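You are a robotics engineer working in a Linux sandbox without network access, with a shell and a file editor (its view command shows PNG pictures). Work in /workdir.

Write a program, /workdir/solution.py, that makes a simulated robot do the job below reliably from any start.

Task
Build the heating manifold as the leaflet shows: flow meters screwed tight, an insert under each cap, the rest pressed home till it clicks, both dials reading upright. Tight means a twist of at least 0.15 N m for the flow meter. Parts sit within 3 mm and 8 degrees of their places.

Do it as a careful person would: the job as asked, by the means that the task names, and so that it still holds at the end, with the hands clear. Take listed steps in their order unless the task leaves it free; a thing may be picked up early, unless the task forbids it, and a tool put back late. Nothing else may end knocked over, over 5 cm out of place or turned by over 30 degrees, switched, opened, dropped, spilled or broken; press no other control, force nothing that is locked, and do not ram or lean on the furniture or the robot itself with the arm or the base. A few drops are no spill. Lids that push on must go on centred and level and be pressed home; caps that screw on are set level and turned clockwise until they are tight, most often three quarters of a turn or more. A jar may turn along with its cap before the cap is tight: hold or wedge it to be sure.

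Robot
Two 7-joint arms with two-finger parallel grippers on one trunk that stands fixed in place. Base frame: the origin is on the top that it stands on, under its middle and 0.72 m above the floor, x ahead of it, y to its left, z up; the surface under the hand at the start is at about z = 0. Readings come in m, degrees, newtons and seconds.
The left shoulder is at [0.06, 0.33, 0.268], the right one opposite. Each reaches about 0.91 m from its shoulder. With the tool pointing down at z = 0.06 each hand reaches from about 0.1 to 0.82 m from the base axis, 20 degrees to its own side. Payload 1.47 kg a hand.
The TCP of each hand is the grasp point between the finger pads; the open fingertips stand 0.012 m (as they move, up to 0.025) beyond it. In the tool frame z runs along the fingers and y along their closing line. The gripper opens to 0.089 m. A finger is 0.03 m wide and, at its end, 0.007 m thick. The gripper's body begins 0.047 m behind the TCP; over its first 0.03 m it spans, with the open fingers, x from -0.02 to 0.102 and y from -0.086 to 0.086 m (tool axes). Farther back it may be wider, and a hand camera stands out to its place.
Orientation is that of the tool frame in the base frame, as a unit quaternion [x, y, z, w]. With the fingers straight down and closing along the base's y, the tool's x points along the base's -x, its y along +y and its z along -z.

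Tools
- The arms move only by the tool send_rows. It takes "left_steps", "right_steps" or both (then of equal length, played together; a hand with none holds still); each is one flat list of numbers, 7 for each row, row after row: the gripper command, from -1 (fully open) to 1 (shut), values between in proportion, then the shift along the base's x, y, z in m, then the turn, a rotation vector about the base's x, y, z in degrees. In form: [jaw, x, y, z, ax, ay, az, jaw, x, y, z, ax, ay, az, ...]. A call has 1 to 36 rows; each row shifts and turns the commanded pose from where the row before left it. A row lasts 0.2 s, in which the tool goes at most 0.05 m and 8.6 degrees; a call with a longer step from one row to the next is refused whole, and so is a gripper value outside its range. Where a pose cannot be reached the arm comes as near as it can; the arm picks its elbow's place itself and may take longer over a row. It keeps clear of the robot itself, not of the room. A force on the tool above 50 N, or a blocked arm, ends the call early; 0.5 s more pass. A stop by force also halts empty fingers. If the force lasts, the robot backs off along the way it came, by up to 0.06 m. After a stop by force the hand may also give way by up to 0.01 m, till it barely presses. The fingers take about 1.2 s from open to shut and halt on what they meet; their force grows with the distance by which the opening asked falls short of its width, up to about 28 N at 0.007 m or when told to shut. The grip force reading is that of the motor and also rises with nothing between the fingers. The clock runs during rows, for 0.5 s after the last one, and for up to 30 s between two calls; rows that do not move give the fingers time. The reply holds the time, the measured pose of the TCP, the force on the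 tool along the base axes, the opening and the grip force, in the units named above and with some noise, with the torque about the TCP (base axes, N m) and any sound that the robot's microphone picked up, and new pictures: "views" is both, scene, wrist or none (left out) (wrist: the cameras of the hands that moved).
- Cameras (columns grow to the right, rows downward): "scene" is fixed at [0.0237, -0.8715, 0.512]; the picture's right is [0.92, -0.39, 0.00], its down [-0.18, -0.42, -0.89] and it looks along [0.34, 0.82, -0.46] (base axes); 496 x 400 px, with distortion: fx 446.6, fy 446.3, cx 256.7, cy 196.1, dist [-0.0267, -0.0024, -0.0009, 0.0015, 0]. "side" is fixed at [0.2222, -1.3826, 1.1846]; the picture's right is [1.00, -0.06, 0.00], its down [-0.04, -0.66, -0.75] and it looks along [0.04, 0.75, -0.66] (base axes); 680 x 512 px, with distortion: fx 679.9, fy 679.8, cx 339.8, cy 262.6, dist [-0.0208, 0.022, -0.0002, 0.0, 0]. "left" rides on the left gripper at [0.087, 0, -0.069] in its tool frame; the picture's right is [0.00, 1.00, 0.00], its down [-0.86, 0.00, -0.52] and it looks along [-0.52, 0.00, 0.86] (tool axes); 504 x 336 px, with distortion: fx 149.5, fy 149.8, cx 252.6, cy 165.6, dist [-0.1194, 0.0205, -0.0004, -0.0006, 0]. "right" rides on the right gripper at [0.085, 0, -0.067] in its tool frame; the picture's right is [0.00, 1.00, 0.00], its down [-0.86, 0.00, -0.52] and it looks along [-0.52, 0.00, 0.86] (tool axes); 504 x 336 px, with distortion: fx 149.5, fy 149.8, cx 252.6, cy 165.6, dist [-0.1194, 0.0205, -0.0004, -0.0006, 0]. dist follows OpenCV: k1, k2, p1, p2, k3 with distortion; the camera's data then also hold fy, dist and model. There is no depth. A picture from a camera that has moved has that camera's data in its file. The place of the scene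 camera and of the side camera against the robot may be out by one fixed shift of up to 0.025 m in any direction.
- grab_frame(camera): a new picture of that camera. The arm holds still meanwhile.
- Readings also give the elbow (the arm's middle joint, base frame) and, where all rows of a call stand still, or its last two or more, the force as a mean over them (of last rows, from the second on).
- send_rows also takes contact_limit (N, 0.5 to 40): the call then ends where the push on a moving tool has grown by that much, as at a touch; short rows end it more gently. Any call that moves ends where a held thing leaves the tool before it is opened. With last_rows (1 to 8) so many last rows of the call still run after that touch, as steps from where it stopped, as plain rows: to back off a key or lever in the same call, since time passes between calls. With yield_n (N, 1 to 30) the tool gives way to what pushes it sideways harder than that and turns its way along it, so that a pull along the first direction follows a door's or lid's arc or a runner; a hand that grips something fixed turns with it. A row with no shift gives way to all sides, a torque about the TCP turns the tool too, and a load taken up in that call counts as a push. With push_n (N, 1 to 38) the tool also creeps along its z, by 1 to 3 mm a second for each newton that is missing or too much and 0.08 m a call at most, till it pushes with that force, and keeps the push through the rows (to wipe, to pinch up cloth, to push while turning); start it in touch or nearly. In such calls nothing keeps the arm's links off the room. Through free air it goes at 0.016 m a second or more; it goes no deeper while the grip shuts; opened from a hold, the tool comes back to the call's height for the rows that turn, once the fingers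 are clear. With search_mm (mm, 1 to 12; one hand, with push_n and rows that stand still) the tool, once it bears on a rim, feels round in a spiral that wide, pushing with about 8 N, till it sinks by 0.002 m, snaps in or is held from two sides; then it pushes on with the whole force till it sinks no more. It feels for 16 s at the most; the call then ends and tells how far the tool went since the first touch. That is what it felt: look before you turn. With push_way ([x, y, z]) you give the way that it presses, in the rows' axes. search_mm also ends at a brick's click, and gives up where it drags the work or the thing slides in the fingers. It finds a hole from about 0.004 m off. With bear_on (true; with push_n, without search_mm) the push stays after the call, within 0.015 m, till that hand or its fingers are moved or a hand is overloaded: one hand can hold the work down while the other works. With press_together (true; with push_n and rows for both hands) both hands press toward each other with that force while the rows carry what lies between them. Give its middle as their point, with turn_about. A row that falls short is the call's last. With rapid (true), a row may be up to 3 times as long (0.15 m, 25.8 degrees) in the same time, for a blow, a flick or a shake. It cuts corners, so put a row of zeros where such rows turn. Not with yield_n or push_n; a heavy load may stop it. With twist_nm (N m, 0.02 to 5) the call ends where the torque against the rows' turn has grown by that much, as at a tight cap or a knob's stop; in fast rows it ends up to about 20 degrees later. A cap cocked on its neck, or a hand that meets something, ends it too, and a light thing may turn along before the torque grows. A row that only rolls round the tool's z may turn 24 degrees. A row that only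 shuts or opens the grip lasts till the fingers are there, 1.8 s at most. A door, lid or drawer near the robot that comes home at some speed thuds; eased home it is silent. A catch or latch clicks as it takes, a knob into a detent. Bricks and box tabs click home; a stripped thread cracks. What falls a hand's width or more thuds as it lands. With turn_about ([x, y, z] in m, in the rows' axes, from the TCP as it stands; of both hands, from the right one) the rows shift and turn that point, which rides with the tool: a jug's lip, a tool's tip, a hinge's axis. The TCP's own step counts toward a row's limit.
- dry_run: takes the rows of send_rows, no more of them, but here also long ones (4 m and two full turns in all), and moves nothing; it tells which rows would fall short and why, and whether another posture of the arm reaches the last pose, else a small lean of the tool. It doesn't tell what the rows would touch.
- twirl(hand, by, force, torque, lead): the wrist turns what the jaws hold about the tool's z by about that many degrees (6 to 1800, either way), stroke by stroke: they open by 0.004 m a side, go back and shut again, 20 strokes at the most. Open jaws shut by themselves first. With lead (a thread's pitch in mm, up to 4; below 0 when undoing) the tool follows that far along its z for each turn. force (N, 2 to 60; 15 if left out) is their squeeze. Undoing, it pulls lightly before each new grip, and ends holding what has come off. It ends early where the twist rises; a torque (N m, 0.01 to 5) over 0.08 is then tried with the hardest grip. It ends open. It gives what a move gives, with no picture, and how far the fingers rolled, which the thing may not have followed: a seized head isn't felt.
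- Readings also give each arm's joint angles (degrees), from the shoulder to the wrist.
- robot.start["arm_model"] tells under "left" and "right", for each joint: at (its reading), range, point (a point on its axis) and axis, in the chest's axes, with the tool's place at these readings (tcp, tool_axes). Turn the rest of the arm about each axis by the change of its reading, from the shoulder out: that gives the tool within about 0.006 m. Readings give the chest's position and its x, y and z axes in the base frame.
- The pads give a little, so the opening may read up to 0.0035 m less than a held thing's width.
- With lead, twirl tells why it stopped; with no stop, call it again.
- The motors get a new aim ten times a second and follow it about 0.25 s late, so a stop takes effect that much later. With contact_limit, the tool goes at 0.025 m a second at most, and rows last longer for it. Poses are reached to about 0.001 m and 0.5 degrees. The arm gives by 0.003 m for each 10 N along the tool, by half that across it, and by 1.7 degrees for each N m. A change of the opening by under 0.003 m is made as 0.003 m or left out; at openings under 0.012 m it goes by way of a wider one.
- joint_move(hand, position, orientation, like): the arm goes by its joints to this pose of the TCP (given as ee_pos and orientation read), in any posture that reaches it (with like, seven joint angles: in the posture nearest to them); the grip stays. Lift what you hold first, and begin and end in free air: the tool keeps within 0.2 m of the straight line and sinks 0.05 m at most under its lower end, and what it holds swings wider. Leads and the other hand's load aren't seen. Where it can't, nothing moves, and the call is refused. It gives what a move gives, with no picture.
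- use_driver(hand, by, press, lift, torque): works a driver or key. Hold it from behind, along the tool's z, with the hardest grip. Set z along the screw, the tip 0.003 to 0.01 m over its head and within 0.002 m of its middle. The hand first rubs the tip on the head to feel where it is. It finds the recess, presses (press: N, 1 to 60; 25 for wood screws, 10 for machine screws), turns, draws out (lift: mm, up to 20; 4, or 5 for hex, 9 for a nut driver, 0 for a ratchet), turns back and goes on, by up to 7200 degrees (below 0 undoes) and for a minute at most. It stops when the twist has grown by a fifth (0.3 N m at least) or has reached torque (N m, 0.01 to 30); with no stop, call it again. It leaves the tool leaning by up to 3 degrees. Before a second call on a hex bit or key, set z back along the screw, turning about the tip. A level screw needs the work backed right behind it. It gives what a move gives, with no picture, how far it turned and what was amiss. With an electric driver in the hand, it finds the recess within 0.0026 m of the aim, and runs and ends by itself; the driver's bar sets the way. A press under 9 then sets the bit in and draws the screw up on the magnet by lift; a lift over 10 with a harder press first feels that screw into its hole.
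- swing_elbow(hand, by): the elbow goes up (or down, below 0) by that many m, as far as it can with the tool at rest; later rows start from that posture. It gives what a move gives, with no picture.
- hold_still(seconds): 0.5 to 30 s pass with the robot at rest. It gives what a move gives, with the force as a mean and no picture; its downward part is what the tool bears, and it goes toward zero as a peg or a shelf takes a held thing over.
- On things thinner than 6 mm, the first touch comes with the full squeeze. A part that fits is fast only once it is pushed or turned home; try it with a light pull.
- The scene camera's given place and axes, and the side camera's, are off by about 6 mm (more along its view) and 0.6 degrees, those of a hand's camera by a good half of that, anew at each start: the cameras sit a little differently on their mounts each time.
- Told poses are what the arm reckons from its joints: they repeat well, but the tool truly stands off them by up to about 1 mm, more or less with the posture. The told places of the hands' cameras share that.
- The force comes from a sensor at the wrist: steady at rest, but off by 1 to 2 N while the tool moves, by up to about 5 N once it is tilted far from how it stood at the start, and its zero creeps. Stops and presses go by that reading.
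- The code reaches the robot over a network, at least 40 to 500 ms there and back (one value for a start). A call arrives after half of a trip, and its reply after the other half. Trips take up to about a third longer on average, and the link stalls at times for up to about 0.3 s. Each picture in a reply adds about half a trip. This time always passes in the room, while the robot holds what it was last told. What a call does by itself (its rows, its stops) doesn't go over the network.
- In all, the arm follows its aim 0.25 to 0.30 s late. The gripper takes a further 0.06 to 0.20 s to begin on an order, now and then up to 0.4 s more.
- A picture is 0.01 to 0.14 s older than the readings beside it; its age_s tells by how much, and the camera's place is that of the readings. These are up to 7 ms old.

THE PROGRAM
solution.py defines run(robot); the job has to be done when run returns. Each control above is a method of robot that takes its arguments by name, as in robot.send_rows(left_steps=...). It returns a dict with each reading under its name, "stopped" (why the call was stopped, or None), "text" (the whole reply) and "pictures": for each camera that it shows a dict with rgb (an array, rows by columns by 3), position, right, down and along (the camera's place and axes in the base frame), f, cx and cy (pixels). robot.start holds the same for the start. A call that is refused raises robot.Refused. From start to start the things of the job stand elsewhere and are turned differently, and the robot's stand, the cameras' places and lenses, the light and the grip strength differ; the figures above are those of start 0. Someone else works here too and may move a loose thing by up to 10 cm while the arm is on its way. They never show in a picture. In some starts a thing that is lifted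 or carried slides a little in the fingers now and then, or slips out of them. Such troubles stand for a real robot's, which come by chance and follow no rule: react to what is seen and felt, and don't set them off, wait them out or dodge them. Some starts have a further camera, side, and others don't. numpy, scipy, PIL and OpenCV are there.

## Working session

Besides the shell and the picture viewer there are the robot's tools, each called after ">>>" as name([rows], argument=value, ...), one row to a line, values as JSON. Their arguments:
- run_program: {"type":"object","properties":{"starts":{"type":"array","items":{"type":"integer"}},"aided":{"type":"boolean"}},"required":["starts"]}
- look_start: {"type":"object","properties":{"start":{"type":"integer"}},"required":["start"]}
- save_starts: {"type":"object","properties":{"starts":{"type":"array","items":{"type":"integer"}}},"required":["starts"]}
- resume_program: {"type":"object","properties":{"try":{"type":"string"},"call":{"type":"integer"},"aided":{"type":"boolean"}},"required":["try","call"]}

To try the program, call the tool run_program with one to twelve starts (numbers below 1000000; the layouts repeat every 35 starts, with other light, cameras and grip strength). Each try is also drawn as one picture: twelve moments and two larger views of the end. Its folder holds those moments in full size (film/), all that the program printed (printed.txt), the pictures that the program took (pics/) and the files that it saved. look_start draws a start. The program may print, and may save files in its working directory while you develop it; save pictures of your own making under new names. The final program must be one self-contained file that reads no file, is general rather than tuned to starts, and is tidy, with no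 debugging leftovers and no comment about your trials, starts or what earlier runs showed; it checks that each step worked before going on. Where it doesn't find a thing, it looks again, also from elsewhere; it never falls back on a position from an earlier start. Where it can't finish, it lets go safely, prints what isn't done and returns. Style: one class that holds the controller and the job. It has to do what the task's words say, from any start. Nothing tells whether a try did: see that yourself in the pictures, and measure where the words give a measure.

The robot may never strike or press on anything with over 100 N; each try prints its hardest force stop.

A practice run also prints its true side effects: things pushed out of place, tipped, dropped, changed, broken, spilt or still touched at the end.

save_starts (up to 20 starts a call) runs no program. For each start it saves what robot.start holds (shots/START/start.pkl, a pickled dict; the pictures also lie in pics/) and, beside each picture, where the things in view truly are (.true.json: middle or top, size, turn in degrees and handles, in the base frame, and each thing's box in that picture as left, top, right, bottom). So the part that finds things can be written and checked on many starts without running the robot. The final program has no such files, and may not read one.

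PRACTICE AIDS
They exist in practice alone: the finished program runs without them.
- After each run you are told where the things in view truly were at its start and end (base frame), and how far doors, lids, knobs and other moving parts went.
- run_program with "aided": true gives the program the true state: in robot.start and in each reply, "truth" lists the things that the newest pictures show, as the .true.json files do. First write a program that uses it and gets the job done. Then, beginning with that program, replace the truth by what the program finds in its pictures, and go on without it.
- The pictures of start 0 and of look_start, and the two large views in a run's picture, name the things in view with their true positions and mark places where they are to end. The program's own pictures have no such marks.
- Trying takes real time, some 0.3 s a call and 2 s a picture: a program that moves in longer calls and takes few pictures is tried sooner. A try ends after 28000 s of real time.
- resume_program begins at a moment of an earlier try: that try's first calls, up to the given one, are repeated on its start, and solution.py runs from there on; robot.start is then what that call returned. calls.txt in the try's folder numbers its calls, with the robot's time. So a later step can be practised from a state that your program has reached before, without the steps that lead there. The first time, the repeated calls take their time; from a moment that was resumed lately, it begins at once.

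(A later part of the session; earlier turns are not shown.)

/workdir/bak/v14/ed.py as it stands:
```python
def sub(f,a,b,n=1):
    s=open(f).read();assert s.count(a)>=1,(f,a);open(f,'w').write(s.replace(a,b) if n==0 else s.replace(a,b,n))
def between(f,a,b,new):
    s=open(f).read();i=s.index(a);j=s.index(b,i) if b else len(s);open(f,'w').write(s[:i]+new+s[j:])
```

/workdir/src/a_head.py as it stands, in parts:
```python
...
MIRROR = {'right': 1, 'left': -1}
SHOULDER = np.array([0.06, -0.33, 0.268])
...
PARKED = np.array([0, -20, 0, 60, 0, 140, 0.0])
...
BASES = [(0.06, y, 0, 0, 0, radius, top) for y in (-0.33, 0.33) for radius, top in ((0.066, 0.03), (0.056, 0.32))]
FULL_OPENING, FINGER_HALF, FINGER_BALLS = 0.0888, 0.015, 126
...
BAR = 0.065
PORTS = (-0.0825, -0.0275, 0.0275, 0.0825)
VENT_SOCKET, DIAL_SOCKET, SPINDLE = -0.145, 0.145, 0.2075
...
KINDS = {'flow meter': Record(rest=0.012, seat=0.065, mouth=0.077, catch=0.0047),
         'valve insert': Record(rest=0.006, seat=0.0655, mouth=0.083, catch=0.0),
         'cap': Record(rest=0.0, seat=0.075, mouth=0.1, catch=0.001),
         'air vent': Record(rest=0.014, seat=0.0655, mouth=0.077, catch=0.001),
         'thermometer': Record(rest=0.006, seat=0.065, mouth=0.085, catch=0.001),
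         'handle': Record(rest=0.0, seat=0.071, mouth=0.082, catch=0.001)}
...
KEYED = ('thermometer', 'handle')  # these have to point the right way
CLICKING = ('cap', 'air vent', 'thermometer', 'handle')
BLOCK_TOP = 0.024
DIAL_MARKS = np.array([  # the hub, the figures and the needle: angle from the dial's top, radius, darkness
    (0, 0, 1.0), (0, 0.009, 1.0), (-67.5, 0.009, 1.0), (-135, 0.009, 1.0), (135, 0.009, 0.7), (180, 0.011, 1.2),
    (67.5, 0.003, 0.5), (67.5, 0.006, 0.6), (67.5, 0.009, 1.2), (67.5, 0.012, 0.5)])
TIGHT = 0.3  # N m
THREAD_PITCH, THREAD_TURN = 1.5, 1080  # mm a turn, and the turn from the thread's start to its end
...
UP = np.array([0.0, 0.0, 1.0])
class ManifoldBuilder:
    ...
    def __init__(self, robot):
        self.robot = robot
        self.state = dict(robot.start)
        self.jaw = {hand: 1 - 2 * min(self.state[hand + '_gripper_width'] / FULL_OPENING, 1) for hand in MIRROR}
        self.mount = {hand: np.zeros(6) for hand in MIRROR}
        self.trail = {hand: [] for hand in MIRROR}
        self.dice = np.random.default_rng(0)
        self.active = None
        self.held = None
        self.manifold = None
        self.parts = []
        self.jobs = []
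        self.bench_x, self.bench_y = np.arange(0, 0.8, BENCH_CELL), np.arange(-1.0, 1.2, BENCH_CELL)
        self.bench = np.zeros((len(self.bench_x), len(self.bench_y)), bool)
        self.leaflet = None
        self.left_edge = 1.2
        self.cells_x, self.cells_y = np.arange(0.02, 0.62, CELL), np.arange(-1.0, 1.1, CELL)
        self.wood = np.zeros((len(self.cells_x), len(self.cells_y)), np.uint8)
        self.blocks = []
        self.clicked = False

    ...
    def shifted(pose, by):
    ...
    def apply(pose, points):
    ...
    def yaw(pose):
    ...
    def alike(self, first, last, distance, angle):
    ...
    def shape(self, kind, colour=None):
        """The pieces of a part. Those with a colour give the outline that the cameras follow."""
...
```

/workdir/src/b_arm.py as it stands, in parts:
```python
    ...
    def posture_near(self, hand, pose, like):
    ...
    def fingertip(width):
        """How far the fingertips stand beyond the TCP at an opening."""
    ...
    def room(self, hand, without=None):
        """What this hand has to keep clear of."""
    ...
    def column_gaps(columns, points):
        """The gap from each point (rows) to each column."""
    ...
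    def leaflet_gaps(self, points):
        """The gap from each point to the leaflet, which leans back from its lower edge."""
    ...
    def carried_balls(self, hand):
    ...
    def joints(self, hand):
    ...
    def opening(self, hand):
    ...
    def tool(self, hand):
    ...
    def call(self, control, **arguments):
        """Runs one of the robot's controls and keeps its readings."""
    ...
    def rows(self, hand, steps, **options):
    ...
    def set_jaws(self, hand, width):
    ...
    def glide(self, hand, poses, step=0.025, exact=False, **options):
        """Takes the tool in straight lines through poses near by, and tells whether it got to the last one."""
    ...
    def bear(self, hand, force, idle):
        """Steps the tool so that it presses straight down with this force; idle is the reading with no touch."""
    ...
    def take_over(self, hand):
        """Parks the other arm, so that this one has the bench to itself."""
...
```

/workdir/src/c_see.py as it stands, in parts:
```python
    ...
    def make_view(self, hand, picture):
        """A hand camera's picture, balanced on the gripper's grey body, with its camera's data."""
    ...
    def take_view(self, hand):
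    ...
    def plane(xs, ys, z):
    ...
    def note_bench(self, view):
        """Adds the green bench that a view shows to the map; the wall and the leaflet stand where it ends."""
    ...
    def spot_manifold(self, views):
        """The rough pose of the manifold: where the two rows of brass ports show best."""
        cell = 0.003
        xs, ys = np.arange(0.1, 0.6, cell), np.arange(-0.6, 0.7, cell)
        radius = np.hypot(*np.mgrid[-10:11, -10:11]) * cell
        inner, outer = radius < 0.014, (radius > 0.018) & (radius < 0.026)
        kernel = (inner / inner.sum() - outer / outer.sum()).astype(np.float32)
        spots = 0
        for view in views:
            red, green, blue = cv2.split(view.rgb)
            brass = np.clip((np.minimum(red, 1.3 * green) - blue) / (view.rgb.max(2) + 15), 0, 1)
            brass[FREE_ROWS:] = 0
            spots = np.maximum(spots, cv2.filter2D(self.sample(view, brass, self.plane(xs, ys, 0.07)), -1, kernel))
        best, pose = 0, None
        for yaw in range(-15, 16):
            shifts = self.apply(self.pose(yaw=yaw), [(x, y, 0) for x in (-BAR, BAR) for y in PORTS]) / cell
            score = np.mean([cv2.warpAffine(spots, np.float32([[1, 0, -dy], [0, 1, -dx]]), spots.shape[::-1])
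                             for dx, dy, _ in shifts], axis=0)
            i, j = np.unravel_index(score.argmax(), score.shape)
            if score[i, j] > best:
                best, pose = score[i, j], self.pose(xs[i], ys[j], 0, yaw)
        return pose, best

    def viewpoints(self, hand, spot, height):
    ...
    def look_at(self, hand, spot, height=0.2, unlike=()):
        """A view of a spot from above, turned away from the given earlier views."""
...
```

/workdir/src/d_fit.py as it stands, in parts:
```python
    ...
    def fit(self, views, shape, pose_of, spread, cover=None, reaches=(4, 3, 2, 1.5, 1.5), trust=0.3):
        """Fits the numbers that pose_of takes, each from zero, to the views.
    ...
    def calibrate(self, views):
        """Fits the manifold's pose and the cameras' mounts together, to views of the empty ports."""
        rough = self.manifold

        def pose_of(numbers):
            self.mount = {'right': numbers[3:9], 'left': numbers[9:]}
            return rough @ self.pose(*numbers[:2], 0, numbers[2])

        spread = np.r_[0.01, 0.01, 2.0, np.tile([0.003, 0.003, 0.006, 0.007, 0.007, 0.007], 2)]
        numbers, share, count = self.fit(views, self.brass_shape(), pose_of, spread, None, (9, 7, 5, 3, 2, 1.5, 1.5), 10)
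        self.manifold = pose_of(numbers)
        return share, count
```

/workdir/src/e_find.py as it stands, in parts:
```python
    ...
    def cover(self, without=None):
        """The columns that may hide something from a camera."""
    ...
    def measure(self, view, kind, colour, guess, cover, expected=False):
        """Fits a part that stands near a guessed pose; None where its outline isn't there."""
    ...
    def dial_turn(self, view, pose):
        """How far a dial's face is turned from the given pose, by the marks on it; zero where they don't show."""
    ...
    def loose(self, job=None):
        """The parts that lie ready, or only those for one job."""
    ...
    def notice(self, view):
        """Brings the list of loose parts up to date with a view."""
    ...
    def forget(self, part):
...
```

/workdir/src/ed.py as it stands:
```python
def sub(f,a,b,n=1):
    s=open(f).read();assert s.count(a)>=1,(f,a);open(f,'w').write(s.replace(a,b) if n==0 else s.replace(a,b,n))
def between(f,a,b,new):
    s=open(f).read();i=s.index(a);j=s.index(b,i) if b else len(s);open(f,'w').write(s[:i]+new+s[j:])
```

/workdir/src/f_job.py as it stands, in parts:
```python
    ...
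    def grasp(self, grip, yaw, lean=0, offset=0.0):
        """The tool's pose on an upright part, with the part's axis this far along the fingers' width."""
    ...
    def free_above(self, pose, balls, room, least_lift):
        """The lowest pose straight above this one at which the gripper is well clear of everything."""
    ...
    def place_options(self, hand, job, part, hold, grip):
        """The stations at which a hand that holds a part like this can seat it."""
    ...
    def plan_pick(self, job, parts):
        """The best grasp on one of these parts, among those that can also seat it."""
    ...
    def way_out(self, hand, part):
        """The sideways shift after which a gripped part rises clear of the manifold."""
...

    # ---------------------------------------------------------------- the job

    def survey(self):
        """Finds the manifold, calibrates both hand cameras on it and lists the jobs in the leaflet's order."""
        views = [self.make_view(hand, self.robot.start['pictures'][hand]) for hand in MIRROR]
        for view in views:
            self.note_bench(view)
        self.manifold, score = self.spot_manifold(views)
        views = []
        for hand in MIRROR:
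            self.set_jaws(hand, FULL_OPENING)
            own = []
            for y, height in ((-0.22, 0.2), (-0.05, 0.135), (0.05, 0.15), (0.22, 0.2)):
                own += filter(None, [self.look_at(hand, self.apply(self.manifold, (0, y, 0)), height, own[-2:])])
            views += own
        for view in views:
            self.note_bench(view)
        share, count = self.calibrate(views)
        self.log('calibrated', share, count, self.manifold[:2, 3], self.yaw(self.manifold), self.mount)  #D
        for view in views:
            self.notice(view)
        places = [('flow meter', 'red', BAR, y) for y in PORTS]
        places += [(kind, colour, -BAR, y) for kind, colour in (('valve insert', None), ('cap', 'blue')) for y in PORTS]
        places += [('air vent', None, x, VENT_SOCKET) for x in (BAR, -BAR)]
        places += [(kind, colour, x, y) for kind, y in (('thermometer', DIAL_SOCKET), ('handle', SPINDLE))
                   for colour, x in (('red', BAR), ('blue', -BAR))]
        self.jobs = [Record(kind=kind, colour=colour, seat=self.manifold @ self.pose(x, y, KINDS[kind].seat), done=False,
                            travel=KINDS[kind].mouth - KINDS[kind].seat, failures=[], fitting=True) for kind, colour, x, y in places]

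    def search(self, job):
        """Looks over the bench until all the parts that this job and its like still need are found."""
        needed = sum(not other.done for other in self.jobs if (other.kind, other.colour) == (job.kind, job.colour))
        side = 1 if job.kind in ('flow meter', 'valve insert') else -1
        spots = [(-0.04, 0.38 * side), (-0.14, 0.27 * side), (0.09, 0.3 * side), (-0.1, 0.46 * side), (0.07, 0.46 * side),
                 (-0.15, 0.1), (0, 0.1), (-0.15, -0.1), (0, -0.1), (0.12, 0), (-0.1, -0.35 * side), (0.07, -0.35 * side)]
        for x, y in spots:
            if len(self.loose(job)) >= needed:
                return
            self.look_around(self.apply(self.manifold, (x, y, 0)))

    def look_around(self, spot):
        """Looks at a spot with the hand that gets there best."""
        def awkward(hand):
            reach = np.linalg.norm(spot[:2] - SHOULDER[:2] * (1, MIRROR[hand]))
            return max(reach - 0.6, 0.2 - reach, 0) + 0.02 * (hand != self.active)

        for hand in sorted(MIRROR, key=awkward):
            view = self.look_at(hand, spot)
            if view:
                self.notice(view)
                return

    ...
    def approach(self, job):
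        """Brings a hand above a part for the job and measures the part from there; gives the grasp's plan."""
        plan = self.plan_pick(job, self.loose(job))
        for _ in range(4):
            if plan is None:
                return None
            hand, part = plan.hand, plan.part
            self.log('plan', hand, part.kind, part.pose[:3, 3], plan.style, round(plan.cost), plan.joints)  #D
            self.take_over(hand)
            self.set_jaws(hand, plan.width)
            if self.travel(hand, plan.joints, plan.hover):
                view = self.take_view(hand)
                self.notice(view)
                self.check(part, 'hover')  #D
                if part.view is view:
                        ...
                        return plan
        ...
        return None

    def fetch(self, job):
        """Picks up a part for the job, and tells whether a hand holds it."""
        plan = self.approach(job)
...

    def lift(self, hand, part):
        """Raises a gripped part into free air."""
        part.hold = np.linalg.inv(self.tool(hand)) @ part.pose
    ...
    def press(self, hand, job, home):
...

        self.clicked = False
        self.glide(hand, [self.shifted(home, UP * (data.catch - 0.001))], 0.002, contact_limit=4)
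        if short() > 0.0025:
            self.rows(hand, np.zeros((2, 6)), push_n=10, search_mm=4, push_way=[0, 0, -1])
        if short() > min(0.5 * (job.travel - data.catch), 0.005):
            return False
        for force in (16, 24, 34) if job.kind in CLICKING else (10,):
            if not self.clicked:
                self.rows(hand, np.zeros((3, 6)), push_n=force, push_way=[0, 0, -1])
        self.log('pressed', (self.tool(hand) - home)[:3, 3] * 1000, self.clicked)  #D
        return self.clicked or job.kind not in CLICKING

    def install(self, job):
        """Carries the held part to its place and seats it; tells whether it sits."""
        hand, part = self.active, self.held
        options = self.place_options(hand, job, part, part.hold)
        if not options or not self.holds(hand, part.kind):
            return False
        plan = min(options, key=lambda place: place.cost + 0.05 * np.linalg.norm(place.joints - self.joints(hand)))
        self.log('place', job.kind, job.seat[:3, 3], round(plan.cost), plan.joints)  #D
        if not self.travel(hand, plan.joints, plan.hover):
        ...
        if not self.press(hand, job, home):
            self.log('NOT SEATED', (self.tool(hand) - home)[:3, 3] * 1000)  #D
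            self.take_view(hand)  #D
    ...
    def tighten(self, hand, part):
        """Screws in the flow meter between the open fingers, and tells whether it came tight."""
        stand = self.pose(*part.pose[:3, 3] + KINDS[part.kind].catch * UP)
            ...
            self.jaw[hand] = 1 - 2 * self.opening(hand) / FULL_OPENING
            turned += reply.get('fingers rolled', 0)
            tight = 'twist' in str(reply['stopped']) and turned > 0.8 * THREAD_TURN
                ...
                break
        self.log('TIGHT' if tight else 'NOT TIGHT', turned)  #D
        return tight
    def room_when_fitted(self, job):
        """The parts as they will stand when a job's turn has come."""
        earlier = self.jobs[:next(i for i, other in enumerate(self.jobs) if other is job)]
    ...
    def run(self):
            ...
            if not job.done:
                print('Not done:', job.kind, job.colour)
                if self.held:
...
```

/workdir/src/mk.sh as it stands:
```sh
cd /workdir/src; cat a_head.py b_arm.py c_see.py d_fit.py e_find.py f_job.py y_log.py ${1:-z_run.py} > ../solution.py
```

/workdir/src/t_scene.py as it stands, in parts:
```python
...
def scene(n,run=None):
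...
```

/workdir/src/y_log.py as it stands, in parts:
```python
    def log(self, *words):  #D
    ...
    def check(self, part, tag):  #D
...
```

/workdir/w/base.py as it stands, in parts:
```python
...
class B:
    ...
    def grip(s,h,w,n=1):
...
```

```bash
cd /workdir/src; cat > /tmp/new_job.py <<'EOF'
    # ---------------------------------------------------------------- the job

    def locate(self, overviews):
        """Takes close views of the manifold that these views show; tells whether both cameras could be calibrated on it."""
        for view in overviews:
            self.note_bench(view)
        self.manifold, views = self.spot_manifold(overviews), []
        if self.manifold is None:
            return False
        for hand in MIRROR:
            own = []
            for y, height in ((-0.22, 0.2), (-0.05, 0.135), (0.05, 0.15), (0.22, 0.2)):
                own += filter(None, [self.look_at(hand, self.apply(self.manifold, (0, y, 0)), height, own[-2:])])
            views += own
        for view in views:
            self.note_bench(view)
        if not views or self.calibrate(views) < 0.6:
            self.manifold, self.mount = None, {hand: np.zeros(6) for hand in MIRROR}
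            return False
        for view in views:
            self.notice(view)
        return True

    def survey(self):
        """Finds the manifold, from other places too if the first pictures don't show it."""
        for hand in MIRROR:
            self.set_jaws(hand, FULL_OPENING)
        overviews = [self.first_views[hand] for hand in MIRROR]
        for y in (0.15, -0.15, 0.35, -0.35):
            if self.locate(overviews):
                return
            overviews = overviews[-1:] + list(filter(None, [self.look_at('left' if y > 0 else 'right', (0.3, y, 0), 0.33)]))
        raise RuntimeError('the manifold was not found')

    def search(self, job, height=0.2):
        """Looks over the bench until all the parts that this job and its like still need are found."""
        needed = sum(not other.done for other in self.jobs if (other.kind, other.colour) == (job.kind, job.colour))
        side = 1 if job.kind in ('flow meter', 'valve insert') else -1
        for x, y in SEARCH_SPOTS:
            if len(self.loose(job)) >= needed:
                return
            self.look_around(self.apply(self.manifold, (x, side * y, 0)), height)

    def look_around(self, spot, height=0.2):
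        """Looks at a spot with the hand that gets there best."""
        def awkward(hand):
            reach = np.linalg.norm(spot[:2] - SHOULDER[:2] * (1, MIRROR[hand]))
            return max(reach - 0.6, 0.2 - reach, 0) + 0.02 * (hand != self.active)

        for hand in sorted(MIRROR, key=awkward):
            view = self.look_at(hand, spot, height)
            if view:
                self.notice(view)
                return

    def holds(self, hand, grip):
        return -0.005 < self.opening(hand) - grip.width < 0.003

    def approach(self, job):
        """Brings a hand above a part for the job and measures the part from there; gives the grasp's plan."""
        plan = self.plan_pick(job, self.loose(job))
        for _ in range(5):
            if plan is None:
                return None
            hand, part = plan.hand, plan.part
            self.log('plan', hand, part.kind, part.pose[:3, 3], plan.style, round(plan.cost), plan.joints)  #D
            self.take_over(hand)
            self.set_jaws(hand, plan.width)
            if self.travel(hand, plan.joints, plan.hover):
                view = self.take_view(hand)
                self.notice(view)
                self.check(part, 'hover')  #D
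                if part.view is view:
                    width, plan = plan.width, self.plan_pick(job, [part])
                    if plan and plan.there and plan.width == width:
                        return plan
                    continue
                if part.failures:
                    self.forget(part)
            part.failures.append((hand, plan.pose))
            plan = self.plan_pick(job, self.loose(job))
        return None

    def fetch(self, job):
        """Picks up a part for the job, and tells whether a hand holds it."""
        plan = self.approach(job)
        if plan is None:
            return False
        hand, part = plan.hand, plan.part
        above = self.shifted(plan.pose, UP * (self.tool(hand)[2, 3] - plan.pose[2, 3]))
        seen = self.glide(hand, [above, plan.pose], 0.005, True, contact_limit=6) \
            and self.measure(self.take_view(hand), part.kind, part.colour, part.pose, self.cover(), True)
        if seen:  #D
            self.log('low', (seen.pose - part.pose)[:3, 3] @ plan.pose[:3, :3] * 1000, seen.share, seen.count, self.yaw(seen.pose))  #D
            self.check(seen, 'low')  #D
        part.failures.append((hand, plan.pose))
        if seen and np.linalg.norm(seen.pose[:2, 3] - part.pose[:2, 3]) < 0.004:
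            part.pose, part.grip = seen.pose, plan.grip
            self.set_jaws(hand, 0)
            if self.holds(hand, plan.grip):
                self.lift(hand, part)
                return True
            self.set_jaws(hand, plan.width)
        self.log('MISSED')  #D
        self.glide(hand, [above], 0.012)
        self.notice(self.take_view(hand))
        return False

    def lift(self, hand, part):
        """Raises a gripped part into free air."""
        part.hold = np.linalg.inv(self.tool(hand)) @ part.pose
        part.hold[1, 3] = 0
        aside = self.shifted(self.tool(hand), self.way_out(hand, part) + 0.002 * UP)
        self.held = part
        self.glide(hand, [aside, self.free_above(aside, self.carried_balls(hand), self.room(hand), 0.04)], 0.012)

    def check_hold(self, hand):
        """Measures how far the part has slid down or tipped between the fingers, and how a dial has turned."""
        part, view = self.held, self.take_view(hand)
        start, across = view.tool @ part.hold, view.tool[:3, 1]
        pads = view.tool @ self.pose(z=self.fingertip(part.grip.width) - 0.006)

        def pose_of(numbers):
            tipped = pads @ self.pose(pitch=tilt + numbers[2]) @ np.linalg.inv(pads) @ start
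            return self.shifted(tipped, numbers[0] * across + numbers[1] * UP)

        self.check(Record(kind=part.kind, pose=start), 'held')  #D
        best = 0.55
        for tilt in (0, -20, 20, -40, 40, -60, 60) if part.kind == 'handle' else (0,):
            spread = (0.001, 0.004, 6.0 * (part.kind == 'handle'))
            numbers, share, count = self.fit([view], part.shape, pose_of, spread, None, (6, 4, 3, 2, 1.5, 1.5))
            self.log('hold', tilt, numbers * (1000, 1000, 1), share, count)  #D
            if share > best:
                turn = self.dial_turn(view, pose_of(numbers)) if part.kind == 'thermometer' else 0
                pose = pose_of((0, min(numbers[1], 0), numbers[2] * (abs(tilt + numbers[2]) > 4)))
                best, part.hold = share, np.linalg.inv(view.tool) @ pose @ self.pose(yaw=turn)
            if best > 0.8:
                break

    def carry(self, hand, job):
        """Brings the held part above its place; gives the station there and the tool's pose with the part seated."""
        part = self.held
        for _ in range(3):
            options = self.holds(hand, part.grip) and self.place_options(hand, job, part, part.hold, part.grip)
            if not options:
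                break
            plan = min(options, key=lambda place: place.cost + 0.05 * np.linalg.norm(place.joints - self.joints(hand)))
            self.log('place', job.kind, job.seat[:3, 3], round(plan.cost), plan.joints)  #D
            job.failures.append((hand, plan.pose))
            if not self.travel(hand, plan.joints, plan.hover) or not self.holds(hand, part.grip):
                continue
            self.check_hold(hand)
            seat = job.seat
            if job.kind not in KEYED or not job.fitting:
                seat = self.pose(*seat[:3, 3], self.yaw(self.tool(hand) @ part.hold))
            home = seat @ np.linalg.inv(part.hold)
            if self.alike(home, plan.pose, 0.02, 8):
                return plan, home
        return None, None

    def feed(self, hand, job, home):
        """Lowers the held part into its place, feeling for the hole where it meets a rim; tells whether it is in."""
        def short():
            return self.tool(hand)[2, 3] - home[2, 3] - job.catch

        self.glide(hand, [self.shifted(home, UP * (job.catch - 0.001))], 0.002, contact_limit=4)
        if job.travel and short() > 0.0025:
            self.rows(hand, np.zeros((2, 6)), push_n=10, search_mm=4, push_way=[0, 0, -1])
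        return not job.travel or short() < min(0.5 * (job.travel - job.catch), 0.005)

    def press(self, hand, job, idle):
        """Presses the held part ever harder till it clicks, else tries it with a light pull; tells whether it sits."""
        if job.kind not in CLICKING:
            forces = (8,)
        else:
            forces = (12, 18, 24, 30, 36, 36)
        for force in forces:
            if not self.clicked:
                self.bear(hand, force, idle)
        self.log('pressed', self.force(hand) - idle, self.clicked)  #D
        self.bear(hand, 0, idle)
        if self.clicked or job.kind not in CLICKING:
            return True
        self.bear(hand, -6, idle)
        fast = self.force(hand)[2] - idle[2] < -4
        self.log('PULLED', self.force(hand) - idle)  #D
        self.bear(hand, 0, idle)
        return fast

    def install(self, job):
        """Carries the held part to its place, seats it and lets go of it; tells whether all that worked."""
        hand, part = self.active, self.held
        plan, home = self.carry(hand, job)
        if plan is None:
            return False
        mouth = self.shifted(home, UP * (job.travel + 0.005))
        self.glide(hand, [self.shifted(mouth, 0.01 * UP), mouth], 0.005, True, contact_limit=6)
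        idle, self.clicked = self.force(hand), False
        if not (self.holds(hand, part.grip) and self.feed(hand, job, home) and self.holds(hand, part.grip)
                and (not job.fitting or self.press(hand, job, idle))):
            self.log('NOT SEATED', (self.tool(hand) - home)[:3, 3] * 1000)  #D
            self.take_view(hand)  #D
            self.check(Record(kind=part.kind, pose=self.tool(hand) @ part.hold), 'stuck')  #D
            self.glide(hand, [self.shifted(self.tool(hand), UP * (plan.hover[2, 3] - self.tool(hand)[2, 3]))], 0.012)
            return False
        self.log('seated', (self.tool(hand) - home)[:3, 3] * 1000)  #D
        self.set_jaws(hand, plan.width)
        self.held, part.fitted, part.pose = None, job.fitting, home @ part.hold
        job.done = not (job.fitting and job.kind == 'flow meter') or self.tighten(hand, part)
        self.glide(hand, [self.free_above(self.tool(hand), self.carried_balls(hand), self.room(hand), 0.055)])
        seen = self.measure(self.take_view(hand), part.kind, part.colour, part.pose, self.cover(part), True)  #D
        self.log('fitted', seen and ((seen.pose - part.pose)[:3, 3] * 1000, round(seen.share, 2), seen.count, round(self.yaw(seen.pose), 1)))  #D
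        self.check(part, 'fitted')  #D
        return True

    def tighten(self, hand, part):
        """Screws in the flow meter between the open fingers, and tells whether it came tight."""
        stand = self.pose(*part.pose[:3, 3] + KINDS[part.kind].catch * UP)
        self.glide(hand, [stand @ self.grasp(part.grip, self.yaw(self.tool(hand)))], 0.005, True)
        turned, tight = 0, False
        for _ in range(4):
            reply = self.call('twirl', hand=hand, by=1800, torque=TIGHT, lead=THREAD_PITCH)
            self.jaw[hand] = 1 - 2 * self.opening(hand) / FULL_OPENING
            turned += reply.get('fingers rolled', 0)
            tight = 'twist' in str(reply['stopped']) and turned > 0.8 * THREAD_TURN
            if tight or turned > 1.8 * THREAD_TURN:
                break
        self.log('TIGHT' if tight else 'NOT TIGHT', turned)  #D
        return tight

    @staticmethod
    def laying_job(part, seat):
        """A job that only sets a part down, on the bench or in the hole of its block."""
        rest = KINDS[part.kind].rest
        return Record(kind=part.kind, colour=part.colour, seat=seat, travel=BLOCK_TOP - rest if rest else 0, catch=0,
                      failures=[], fitting=False, done=False)

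    def free_spots(self, part):
        """Jobs that lay a part on a free piece of the bench, the handiest first."""
        spots = self.plane(np.arange(-0.1, 0.09, 0.02), np.arange(-0.5, 0.5, 0.02), 0).reshape(-1, 3)
        spots = self.apply(self.manifold, spots)
        gaps = self.column_gaps(np.r_[self.room(self.active, part).columns, BASES], spots).min(1)
        gaps = np.min([gaps, self.leaflet_gaps(spots), self.left_edge - spots[:, 1] - 0.05], axis=0)
        merit = np.minimum(gaps, 0.07) - 0.1 * np.linalg.norm(spots - part.pose[:3, 3], axis=1)
        for _ in range(3):
            spot = spots[merit.argmax()]
            merit[np.linalg.norm(spots - spot, axis=1) < 0.1] = -1
            yield self.laying_job(part, self.pose(*spot))

    def put_down(self):
        """Sets the held part back where it was taken, or else on a free spot."""
        part = self.held
        self.log('PUT DOWN', part.kind)  #D
        for job in [self.laying_job(part, part.pose), *self.free_spots(part)]:
            if not self.still_held() or self.install(job):
                return

    def still_held(self):
        """Whether a part is in the hand; one that has slipped out is looked for below the hand."""
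        if self.held and not self.holds(self.active, self.held.grip):
            self.log('LOST', self.held.kind)  #D
            self.take_view(self.active)  #D
            self.log('TRUTH', [(t['name'], t['centre'], t['tilt']) for t in self.truth or [] if self.held.kind in t['name']])  #D
            self.forget(self.held)
            self.held = None
            self.look_around(self.tool(self.active)[:3, 3] * (1, 1, 0))
        return self.held is not None

    def room_when_fitted(self, job):
        """The parts as they will stand when a job's turn has come."""
        earlier = self.jobs[:next(i for i, other in enumerate(self.jobs) if other is job)]
        return [part for part in self.loose() if part.kind == job.kind] + [
            Record(kind=other.kind, colour=other.colour, shape=self.shape(other.kind, other.colour), pose=other.seat, fitted=True)
            for other in earlier]

    def make_room(self, job):
        """Lays a job's part aside where the parts fitted before it would hem it in."""
        self.search(job)
        present, self.parts = self.parts, self.room_when_fitted(job)
        plan = self.plan_pick(job, self.loose(job))
        self.parts = present
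        cost = plan.cost if plan else np.inf
        if not self.loose(job) or cost < HEMMED_IN:
            return
        for aside in self.free_spots(self.loose(job)[0]):
            plan = self.plan_pick(aside, self.loose(job))
            self.log('ASIDE', job.colour, cost, plan and plan.cost)  #D
            if plan and plan.cost < min(cost - 30, 2 * HEMMED_IN) and self.carry_out(aside, 3):
                return

    def carry_out(self, job, tries=6):
        """Fetches a part and seats it, trying anew after a miss; tells whether it has been set in its place."""
        for attempt in range(tries):
            self.search(job, (0.2, 0.16, 0.26)[attempt % 3])
            if not self.loose(job) and attempt > 1:
                break
            if not self.fetch(job):
                continue
            for _ in range(2):
                if self.still_held() and self.install(job):
                    return True
            if self.still_held():
                self.put_down()
            if self.still_held():
                raise RuntimeError(f'there is no place to put the {job.kind} down')
        return False

    def build(self):
        """Does the jobs in the leaflet's order, and then tries once more those that are left."""
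        self.survey()
        for job in self.jobs:
            job.seat = self.manifold @ job.seat
        for job in 2 * self.jobs:
            if job.placed or job.after and not job.after.done:
                continue
            for later in self.jobs:
                if later.kind == 'handle' and not later.placed and (job is later or job is self.jobs[0] or job is self.jobs[12]):
                    self.make_room(later)
            self.log('JOB', job.kind, job.colour)  #D
            job.placed = self.carry_out(job)

    def run(self):
        try:
            self.build()
        except (RuntimeError, self.robot.Refused) as trouble:
            print('Stopped:', trouble)
            if self.held:
                self.put_down()
        if self.active and not self.travel(self.active, PARKED):
            self.glide(self.active, [self.shifted(self.tool(self.active), 0.05 * UP)], contact_limit=6)
        for job in self.jobs:
            if not job.done:
                print('Not done:', job.name)
EOF
python3 - <<'EOF'
from ed import *
between('f_job.py',"    # ---------------------------------------------------------------- the job",None,open('/tmp/new_job.py').read())
sub('a_head.py',"        self.jobs = []\n","        self.jobs = self.list_jobs()\n")
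sub('a_head.py',"""        self.clicked = False

""",'''        self.clicked = False
        self.first_views = {hand: self.make_view(hand, robot.start['pictures'][hand]) for hand in MIRROR}

    def list_jobs(self):
        """The jobs in the leaflet's order, with their seats as seen from the manifold."""
        places = [('flow meter', 'red', BAR, y) for y in PORTS]
        places += [(kind, colour, -BAR, y) for kind, colour in (('valve insert', None), ('cap', 'blue')) for y in PORTS]
        places += [('air vent', None, x, VENT_SOCKET) for x in (BAR, -BAR)]
        places += [(kind, colour, x, y) for kind, y in (('thermometer', DIAL_SOCKET), ('handle', SPINDLE))
                   for colour, x in (('red', BAR), ('blue', -BAR))]
        jobs = []
        for kind, colour, x, y in places:
            data = KINDS[kind]
            name = f"{kind} on the {'far' if x > 0 else 'near'} bar" + (f', port {PORTS.index(y) + 1}' if y in PORTS else '')
            jobs.append(Record(name=name, kind=kind, colour=colour, seat=self.pose(x, y, data.seat), catch=data.catch,
                               travel=data.mouth - data.seat, after=jobs[-len(PORTS)] if kind == 'cap' else None,
                               fitting=True, placed=False, done=False, failures=[]))
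        return jobs

''')
sub('a_head.py',"BLOCK_TOP = 0.024\n","""BLOCK_TOP = 0.024
HEMMED_IN = 150  # the cost of a grasp from which on it is worth laying the part aside first
SEARCH_SPOTS = [(-0.04, 0.38), (-0.14, 0.27), (0.09, 0.3), (-0.1, 0.46), (0.07, 0.46), (-0.15, 0.1), (0, 0.1), (-0.15, -0.1),
                (0, -0.1), (0.12, 0), (-0.1, -0.35), (0.07, -0.35), (0, 0.58), (0, -0.52)]
""")
sub('c_see.py',"        return pose, best\n","        return pose\n")
sub('d_fit.py','''to views of the empty ports."""''','''to views of the empty ports; gives the fit's share."""''')
sub('d_fit.py',"        return share, count\n","        self.log('calibrated', share, count, self.manifold[:2, 3], self.yaw(self.manifold), self.mount)  #D\n        return share\n")
EOF
sh mk.sh; cat > t_plan.py <<'EOF'
# offline feasibility of every pick and place, from the truth
from t_scene import *
os.chdir('/tmp')
for n in map(int,sys.argv[1:]):
    r,b=scene(n);t0=time.time();out=[]
    b.log=lambda *a: out.append(f'<{a[1]} {a[2]:.0f} {a[3] and round(a[3])}>') if a[0]=='ASIDE' else None
    for v in b.first_views.values(): b.note_bench(v)
    for job in b.jobs: job.seat=b.manifold@job.seat
    b.take_over('left');b.search=lambda *a:None;b.survey=lambda:None
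    def jump(hand,P,like):
        q=b.posture_near(hand,P,like);b.call('joint_move',hand=hand,position=P[:3,3],orientation=Rotation.from_matrix(P[:3,:3]).as_quat(),like=like if q is None else q)
    def co(job,tries=0):
        p=b.plan_pick(job,b.loose(job))
        if p is None: out.append(job.kind[:3].upper()+'!!');return False
        b.take_over(p.hand);r.st[p.hand+'_gripper_width']=b.state[p.hand+'_gripper_width']=p.width
        ok=b.travel(p.hand,p.joints,p.hover);p.part.hold=np.linalg.inv(p.pose)@p.part.pose;b.held=p.part
        jump(p.hand,b.free_above(p.pose,b.carried_balls(p.hand),b.room(p.hand),0.04),p.joints)
        o=min(b.place_options(p.hand,job,p.part,p.part.hold,p.grip),key=lambda o:o.cost+0.05*np.linalg.norm(o.joints-p.joints))
        ok2=b.travel(p.hand,o.joints,o.hover);b.held=None;p.part.fitted=job.fitting;p.part.pose=o.pose@p.part.hold;job.done=True
        jump(p.hand,b.free_above(o.pose,b.carried_balls(p.hand),b.room(p.hand),0.055),o.joints)
        s=p.hand[0]+(f'{p.style[2]:+d}' if p.style[2] else '')+(f'o{round(p.style[3]*1000)}' if p.style[3] else '')+('F' if abs(p.joints[4])>90 else '')+('f' if abs(o.joints[4])>90 else '')+('' if ok and ok2 else 'WAY!')+(f'({p.cost:.0f})' if p.cost>150 else '')
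        out.append(s if job.fitting else f'[{round(p.style[0]*1000)}{s}]');return True
    b.carry_out=co;M=b.manifold;b.manifold=M
    for job in b.jobs: job.seat=np.linalg.inv(M)@job.seat
    b.build()
    print(n,round(time.time()-t0),len(r.log),' '.join(out),flush=True)
EOF
(python3 t_plan.py 22 25 7 > /tmp/a.txt 2>&1 &) ; python3 t_plan.py 28 32 13; sleep 5; cat /tmp/a.txt
```

```text
28 29 120 <red inf 48> [54l] l l lF lF l l l-15 l+15F l l l l-15 l l+15 l r l r
32 32 110 <red 282 50> [54l] l l l l l l l-15 l-15 l l l r r r l l-15 l l
13 34 109 l l l lF l l-15 l-15 l-15 l r r r+15 r r l l l-15 l-15
22 37 101 <red inf 79> [54r] r l lo-5 lo-9 l-15 l-15 l-15 l-15 l l l l-30 l+15 r l+15 r-15 r r
25 32 107 <red inf 55> [54l] l l l lF l l l-15 l-15 l l l l-15 l l l l-15 lo-5 l+15
```

```bash
cd /workdir/src; python3 - <<'EOF'
from ed import *
sub('f_job.py',"""            if plan and plan.cost < min(cost - 30, 2 * HEMMED_IN) and self.carry_out(aside, 3):
                return
""","""            if plan and plan.cost < min(cost - 30, 2 * HEMMED_IN) and self.carry_out(aside, 3):
                for part in self.loose(job):
                    part.failures.clear()
                return
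""")
EOF
sh mk.sh; export OMP_NUM_THREADS=1 OPENBLAS_NUM_THREADS=1; (python3 t_plan.py 0 1 2 3 4 5 6 7 8 9 10 11 12 14 15 > /tmp/a.txt 2>&1 &) ; python3 t_plan.py 16 17 18 19 20 21 23 24 26 27 29 30 31 33 34; sleep 20; cat /tmp/a.txt
```

```text
16 34 104 l l l l l l-15 l-15 lo-9 l r r r-15 r r l l l lo-5
17 31 105 <blue 153 49> [54l] l l l l l l l l l l l l-15 l l+15 l r l r
18 45 98 l l l r r-15 r r r r-15 r r-15 l+15 r r-15 r r r r
19 34 101 l l l l l l-15 l-15 l-15 l l l l-15 l l l l-15 l l-15f
20 45 103 l l l l l l l l l l+15 r l r r r-15 r-15 r r
21 31 104 l l l l l l-15 l-15 l-15 l l l l l r r r l r
23 40 99 l l l l l l l l-15 l r r-30 r-30 r r r-15 r r r-15o-5
24 37 98 l l l l l l l l l l l lo5 r r r r r r-15
26 48 104 l r r r r-15 r r r r-15 r l l+30 r r-15 r r r r
27 37 112 l l l lo-9 l l l l l l l l-15 l+15 r r-15o-9F r r r-15
29 32 98 l l l l l l-15 l-15 l-15 l l l l-15 l l l l+15 l-15 r-15
30 32 100 l l l l l l l-15 l-15 l l l l+15 l l l r l-15 l+15
31 36 103 l l l l l l-15 l-15 l-15 l l-15 l-15 l-15 l l l l l-15 l
33 43 104 l l l l l l-15 l-15 l-15 l l-15 r r-30 r r-15 r-15F r-15 r r
34 36 102 l l l l l l l-15 l-15 l l l r r r l l-15 l l+15
Still running in the background as job /tmp/bash_jobs.1000/676aa20e963d (pid 4988).
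```

```bash
sleep 25; cat /tmp/a.txt
```

```text
0 40 100 l l r lo-9 l-15 l-15 l-15 l-15 l l+15 l-30 r-30 r r r r r r-15
1 40 100 l l l l l l l l l l+15 l+15 r-30 r r r r r r
2 42 95 l l l l l l l l l lo-5 l-15 r-30 r r-15 r-15 r-15 r-15 r
3 39 102 l l l l l l l-15 l-15 l l l r r r l l-15 l r+15
4 36 99 l l l l l l-15 l-15 l-15 l l-15 l-15 l-15 l l l l l-15 l
5 40 100 l l l l l l l-15 l-15 l l l l-30 l+15 r r-15 r-15 r-15 r
6 39 97 l l l l l l l l l l l-15 r-30 r r r r r r-15
7 39 96 l l l lo-9 l l-15 l-15 l-15 l l l-15 l-15 r r r r r-15o-5 r
8 36 101 l l l lF l l l-15 l-15 l l l r r r l l-15 l-15 l+15
9 39 103 l l l l l l-15 l-15 l-15 l l-15 r r-15 r r l l l l
10 36 101 l l l lo9 l-15 l-15 l-15 lo-5 l l l l-15 l+15 r l+15 r-15 r r
11 34 103 l l l l l l l-15 l-15 l l l r r r l l-15 l l
12 38 99 l l l l l l-15 l-15 l-15 l l l l-30 r r r r r r-15
14 40 101 l l l l l l-15 l-15 l-15 l r r r-15 r r l l lo-9 l
15 45 110 <red 164 49> [54l] l l l l l l-15 l-15 l-15 l l-15 r r-30 r r-15 l l l l
```

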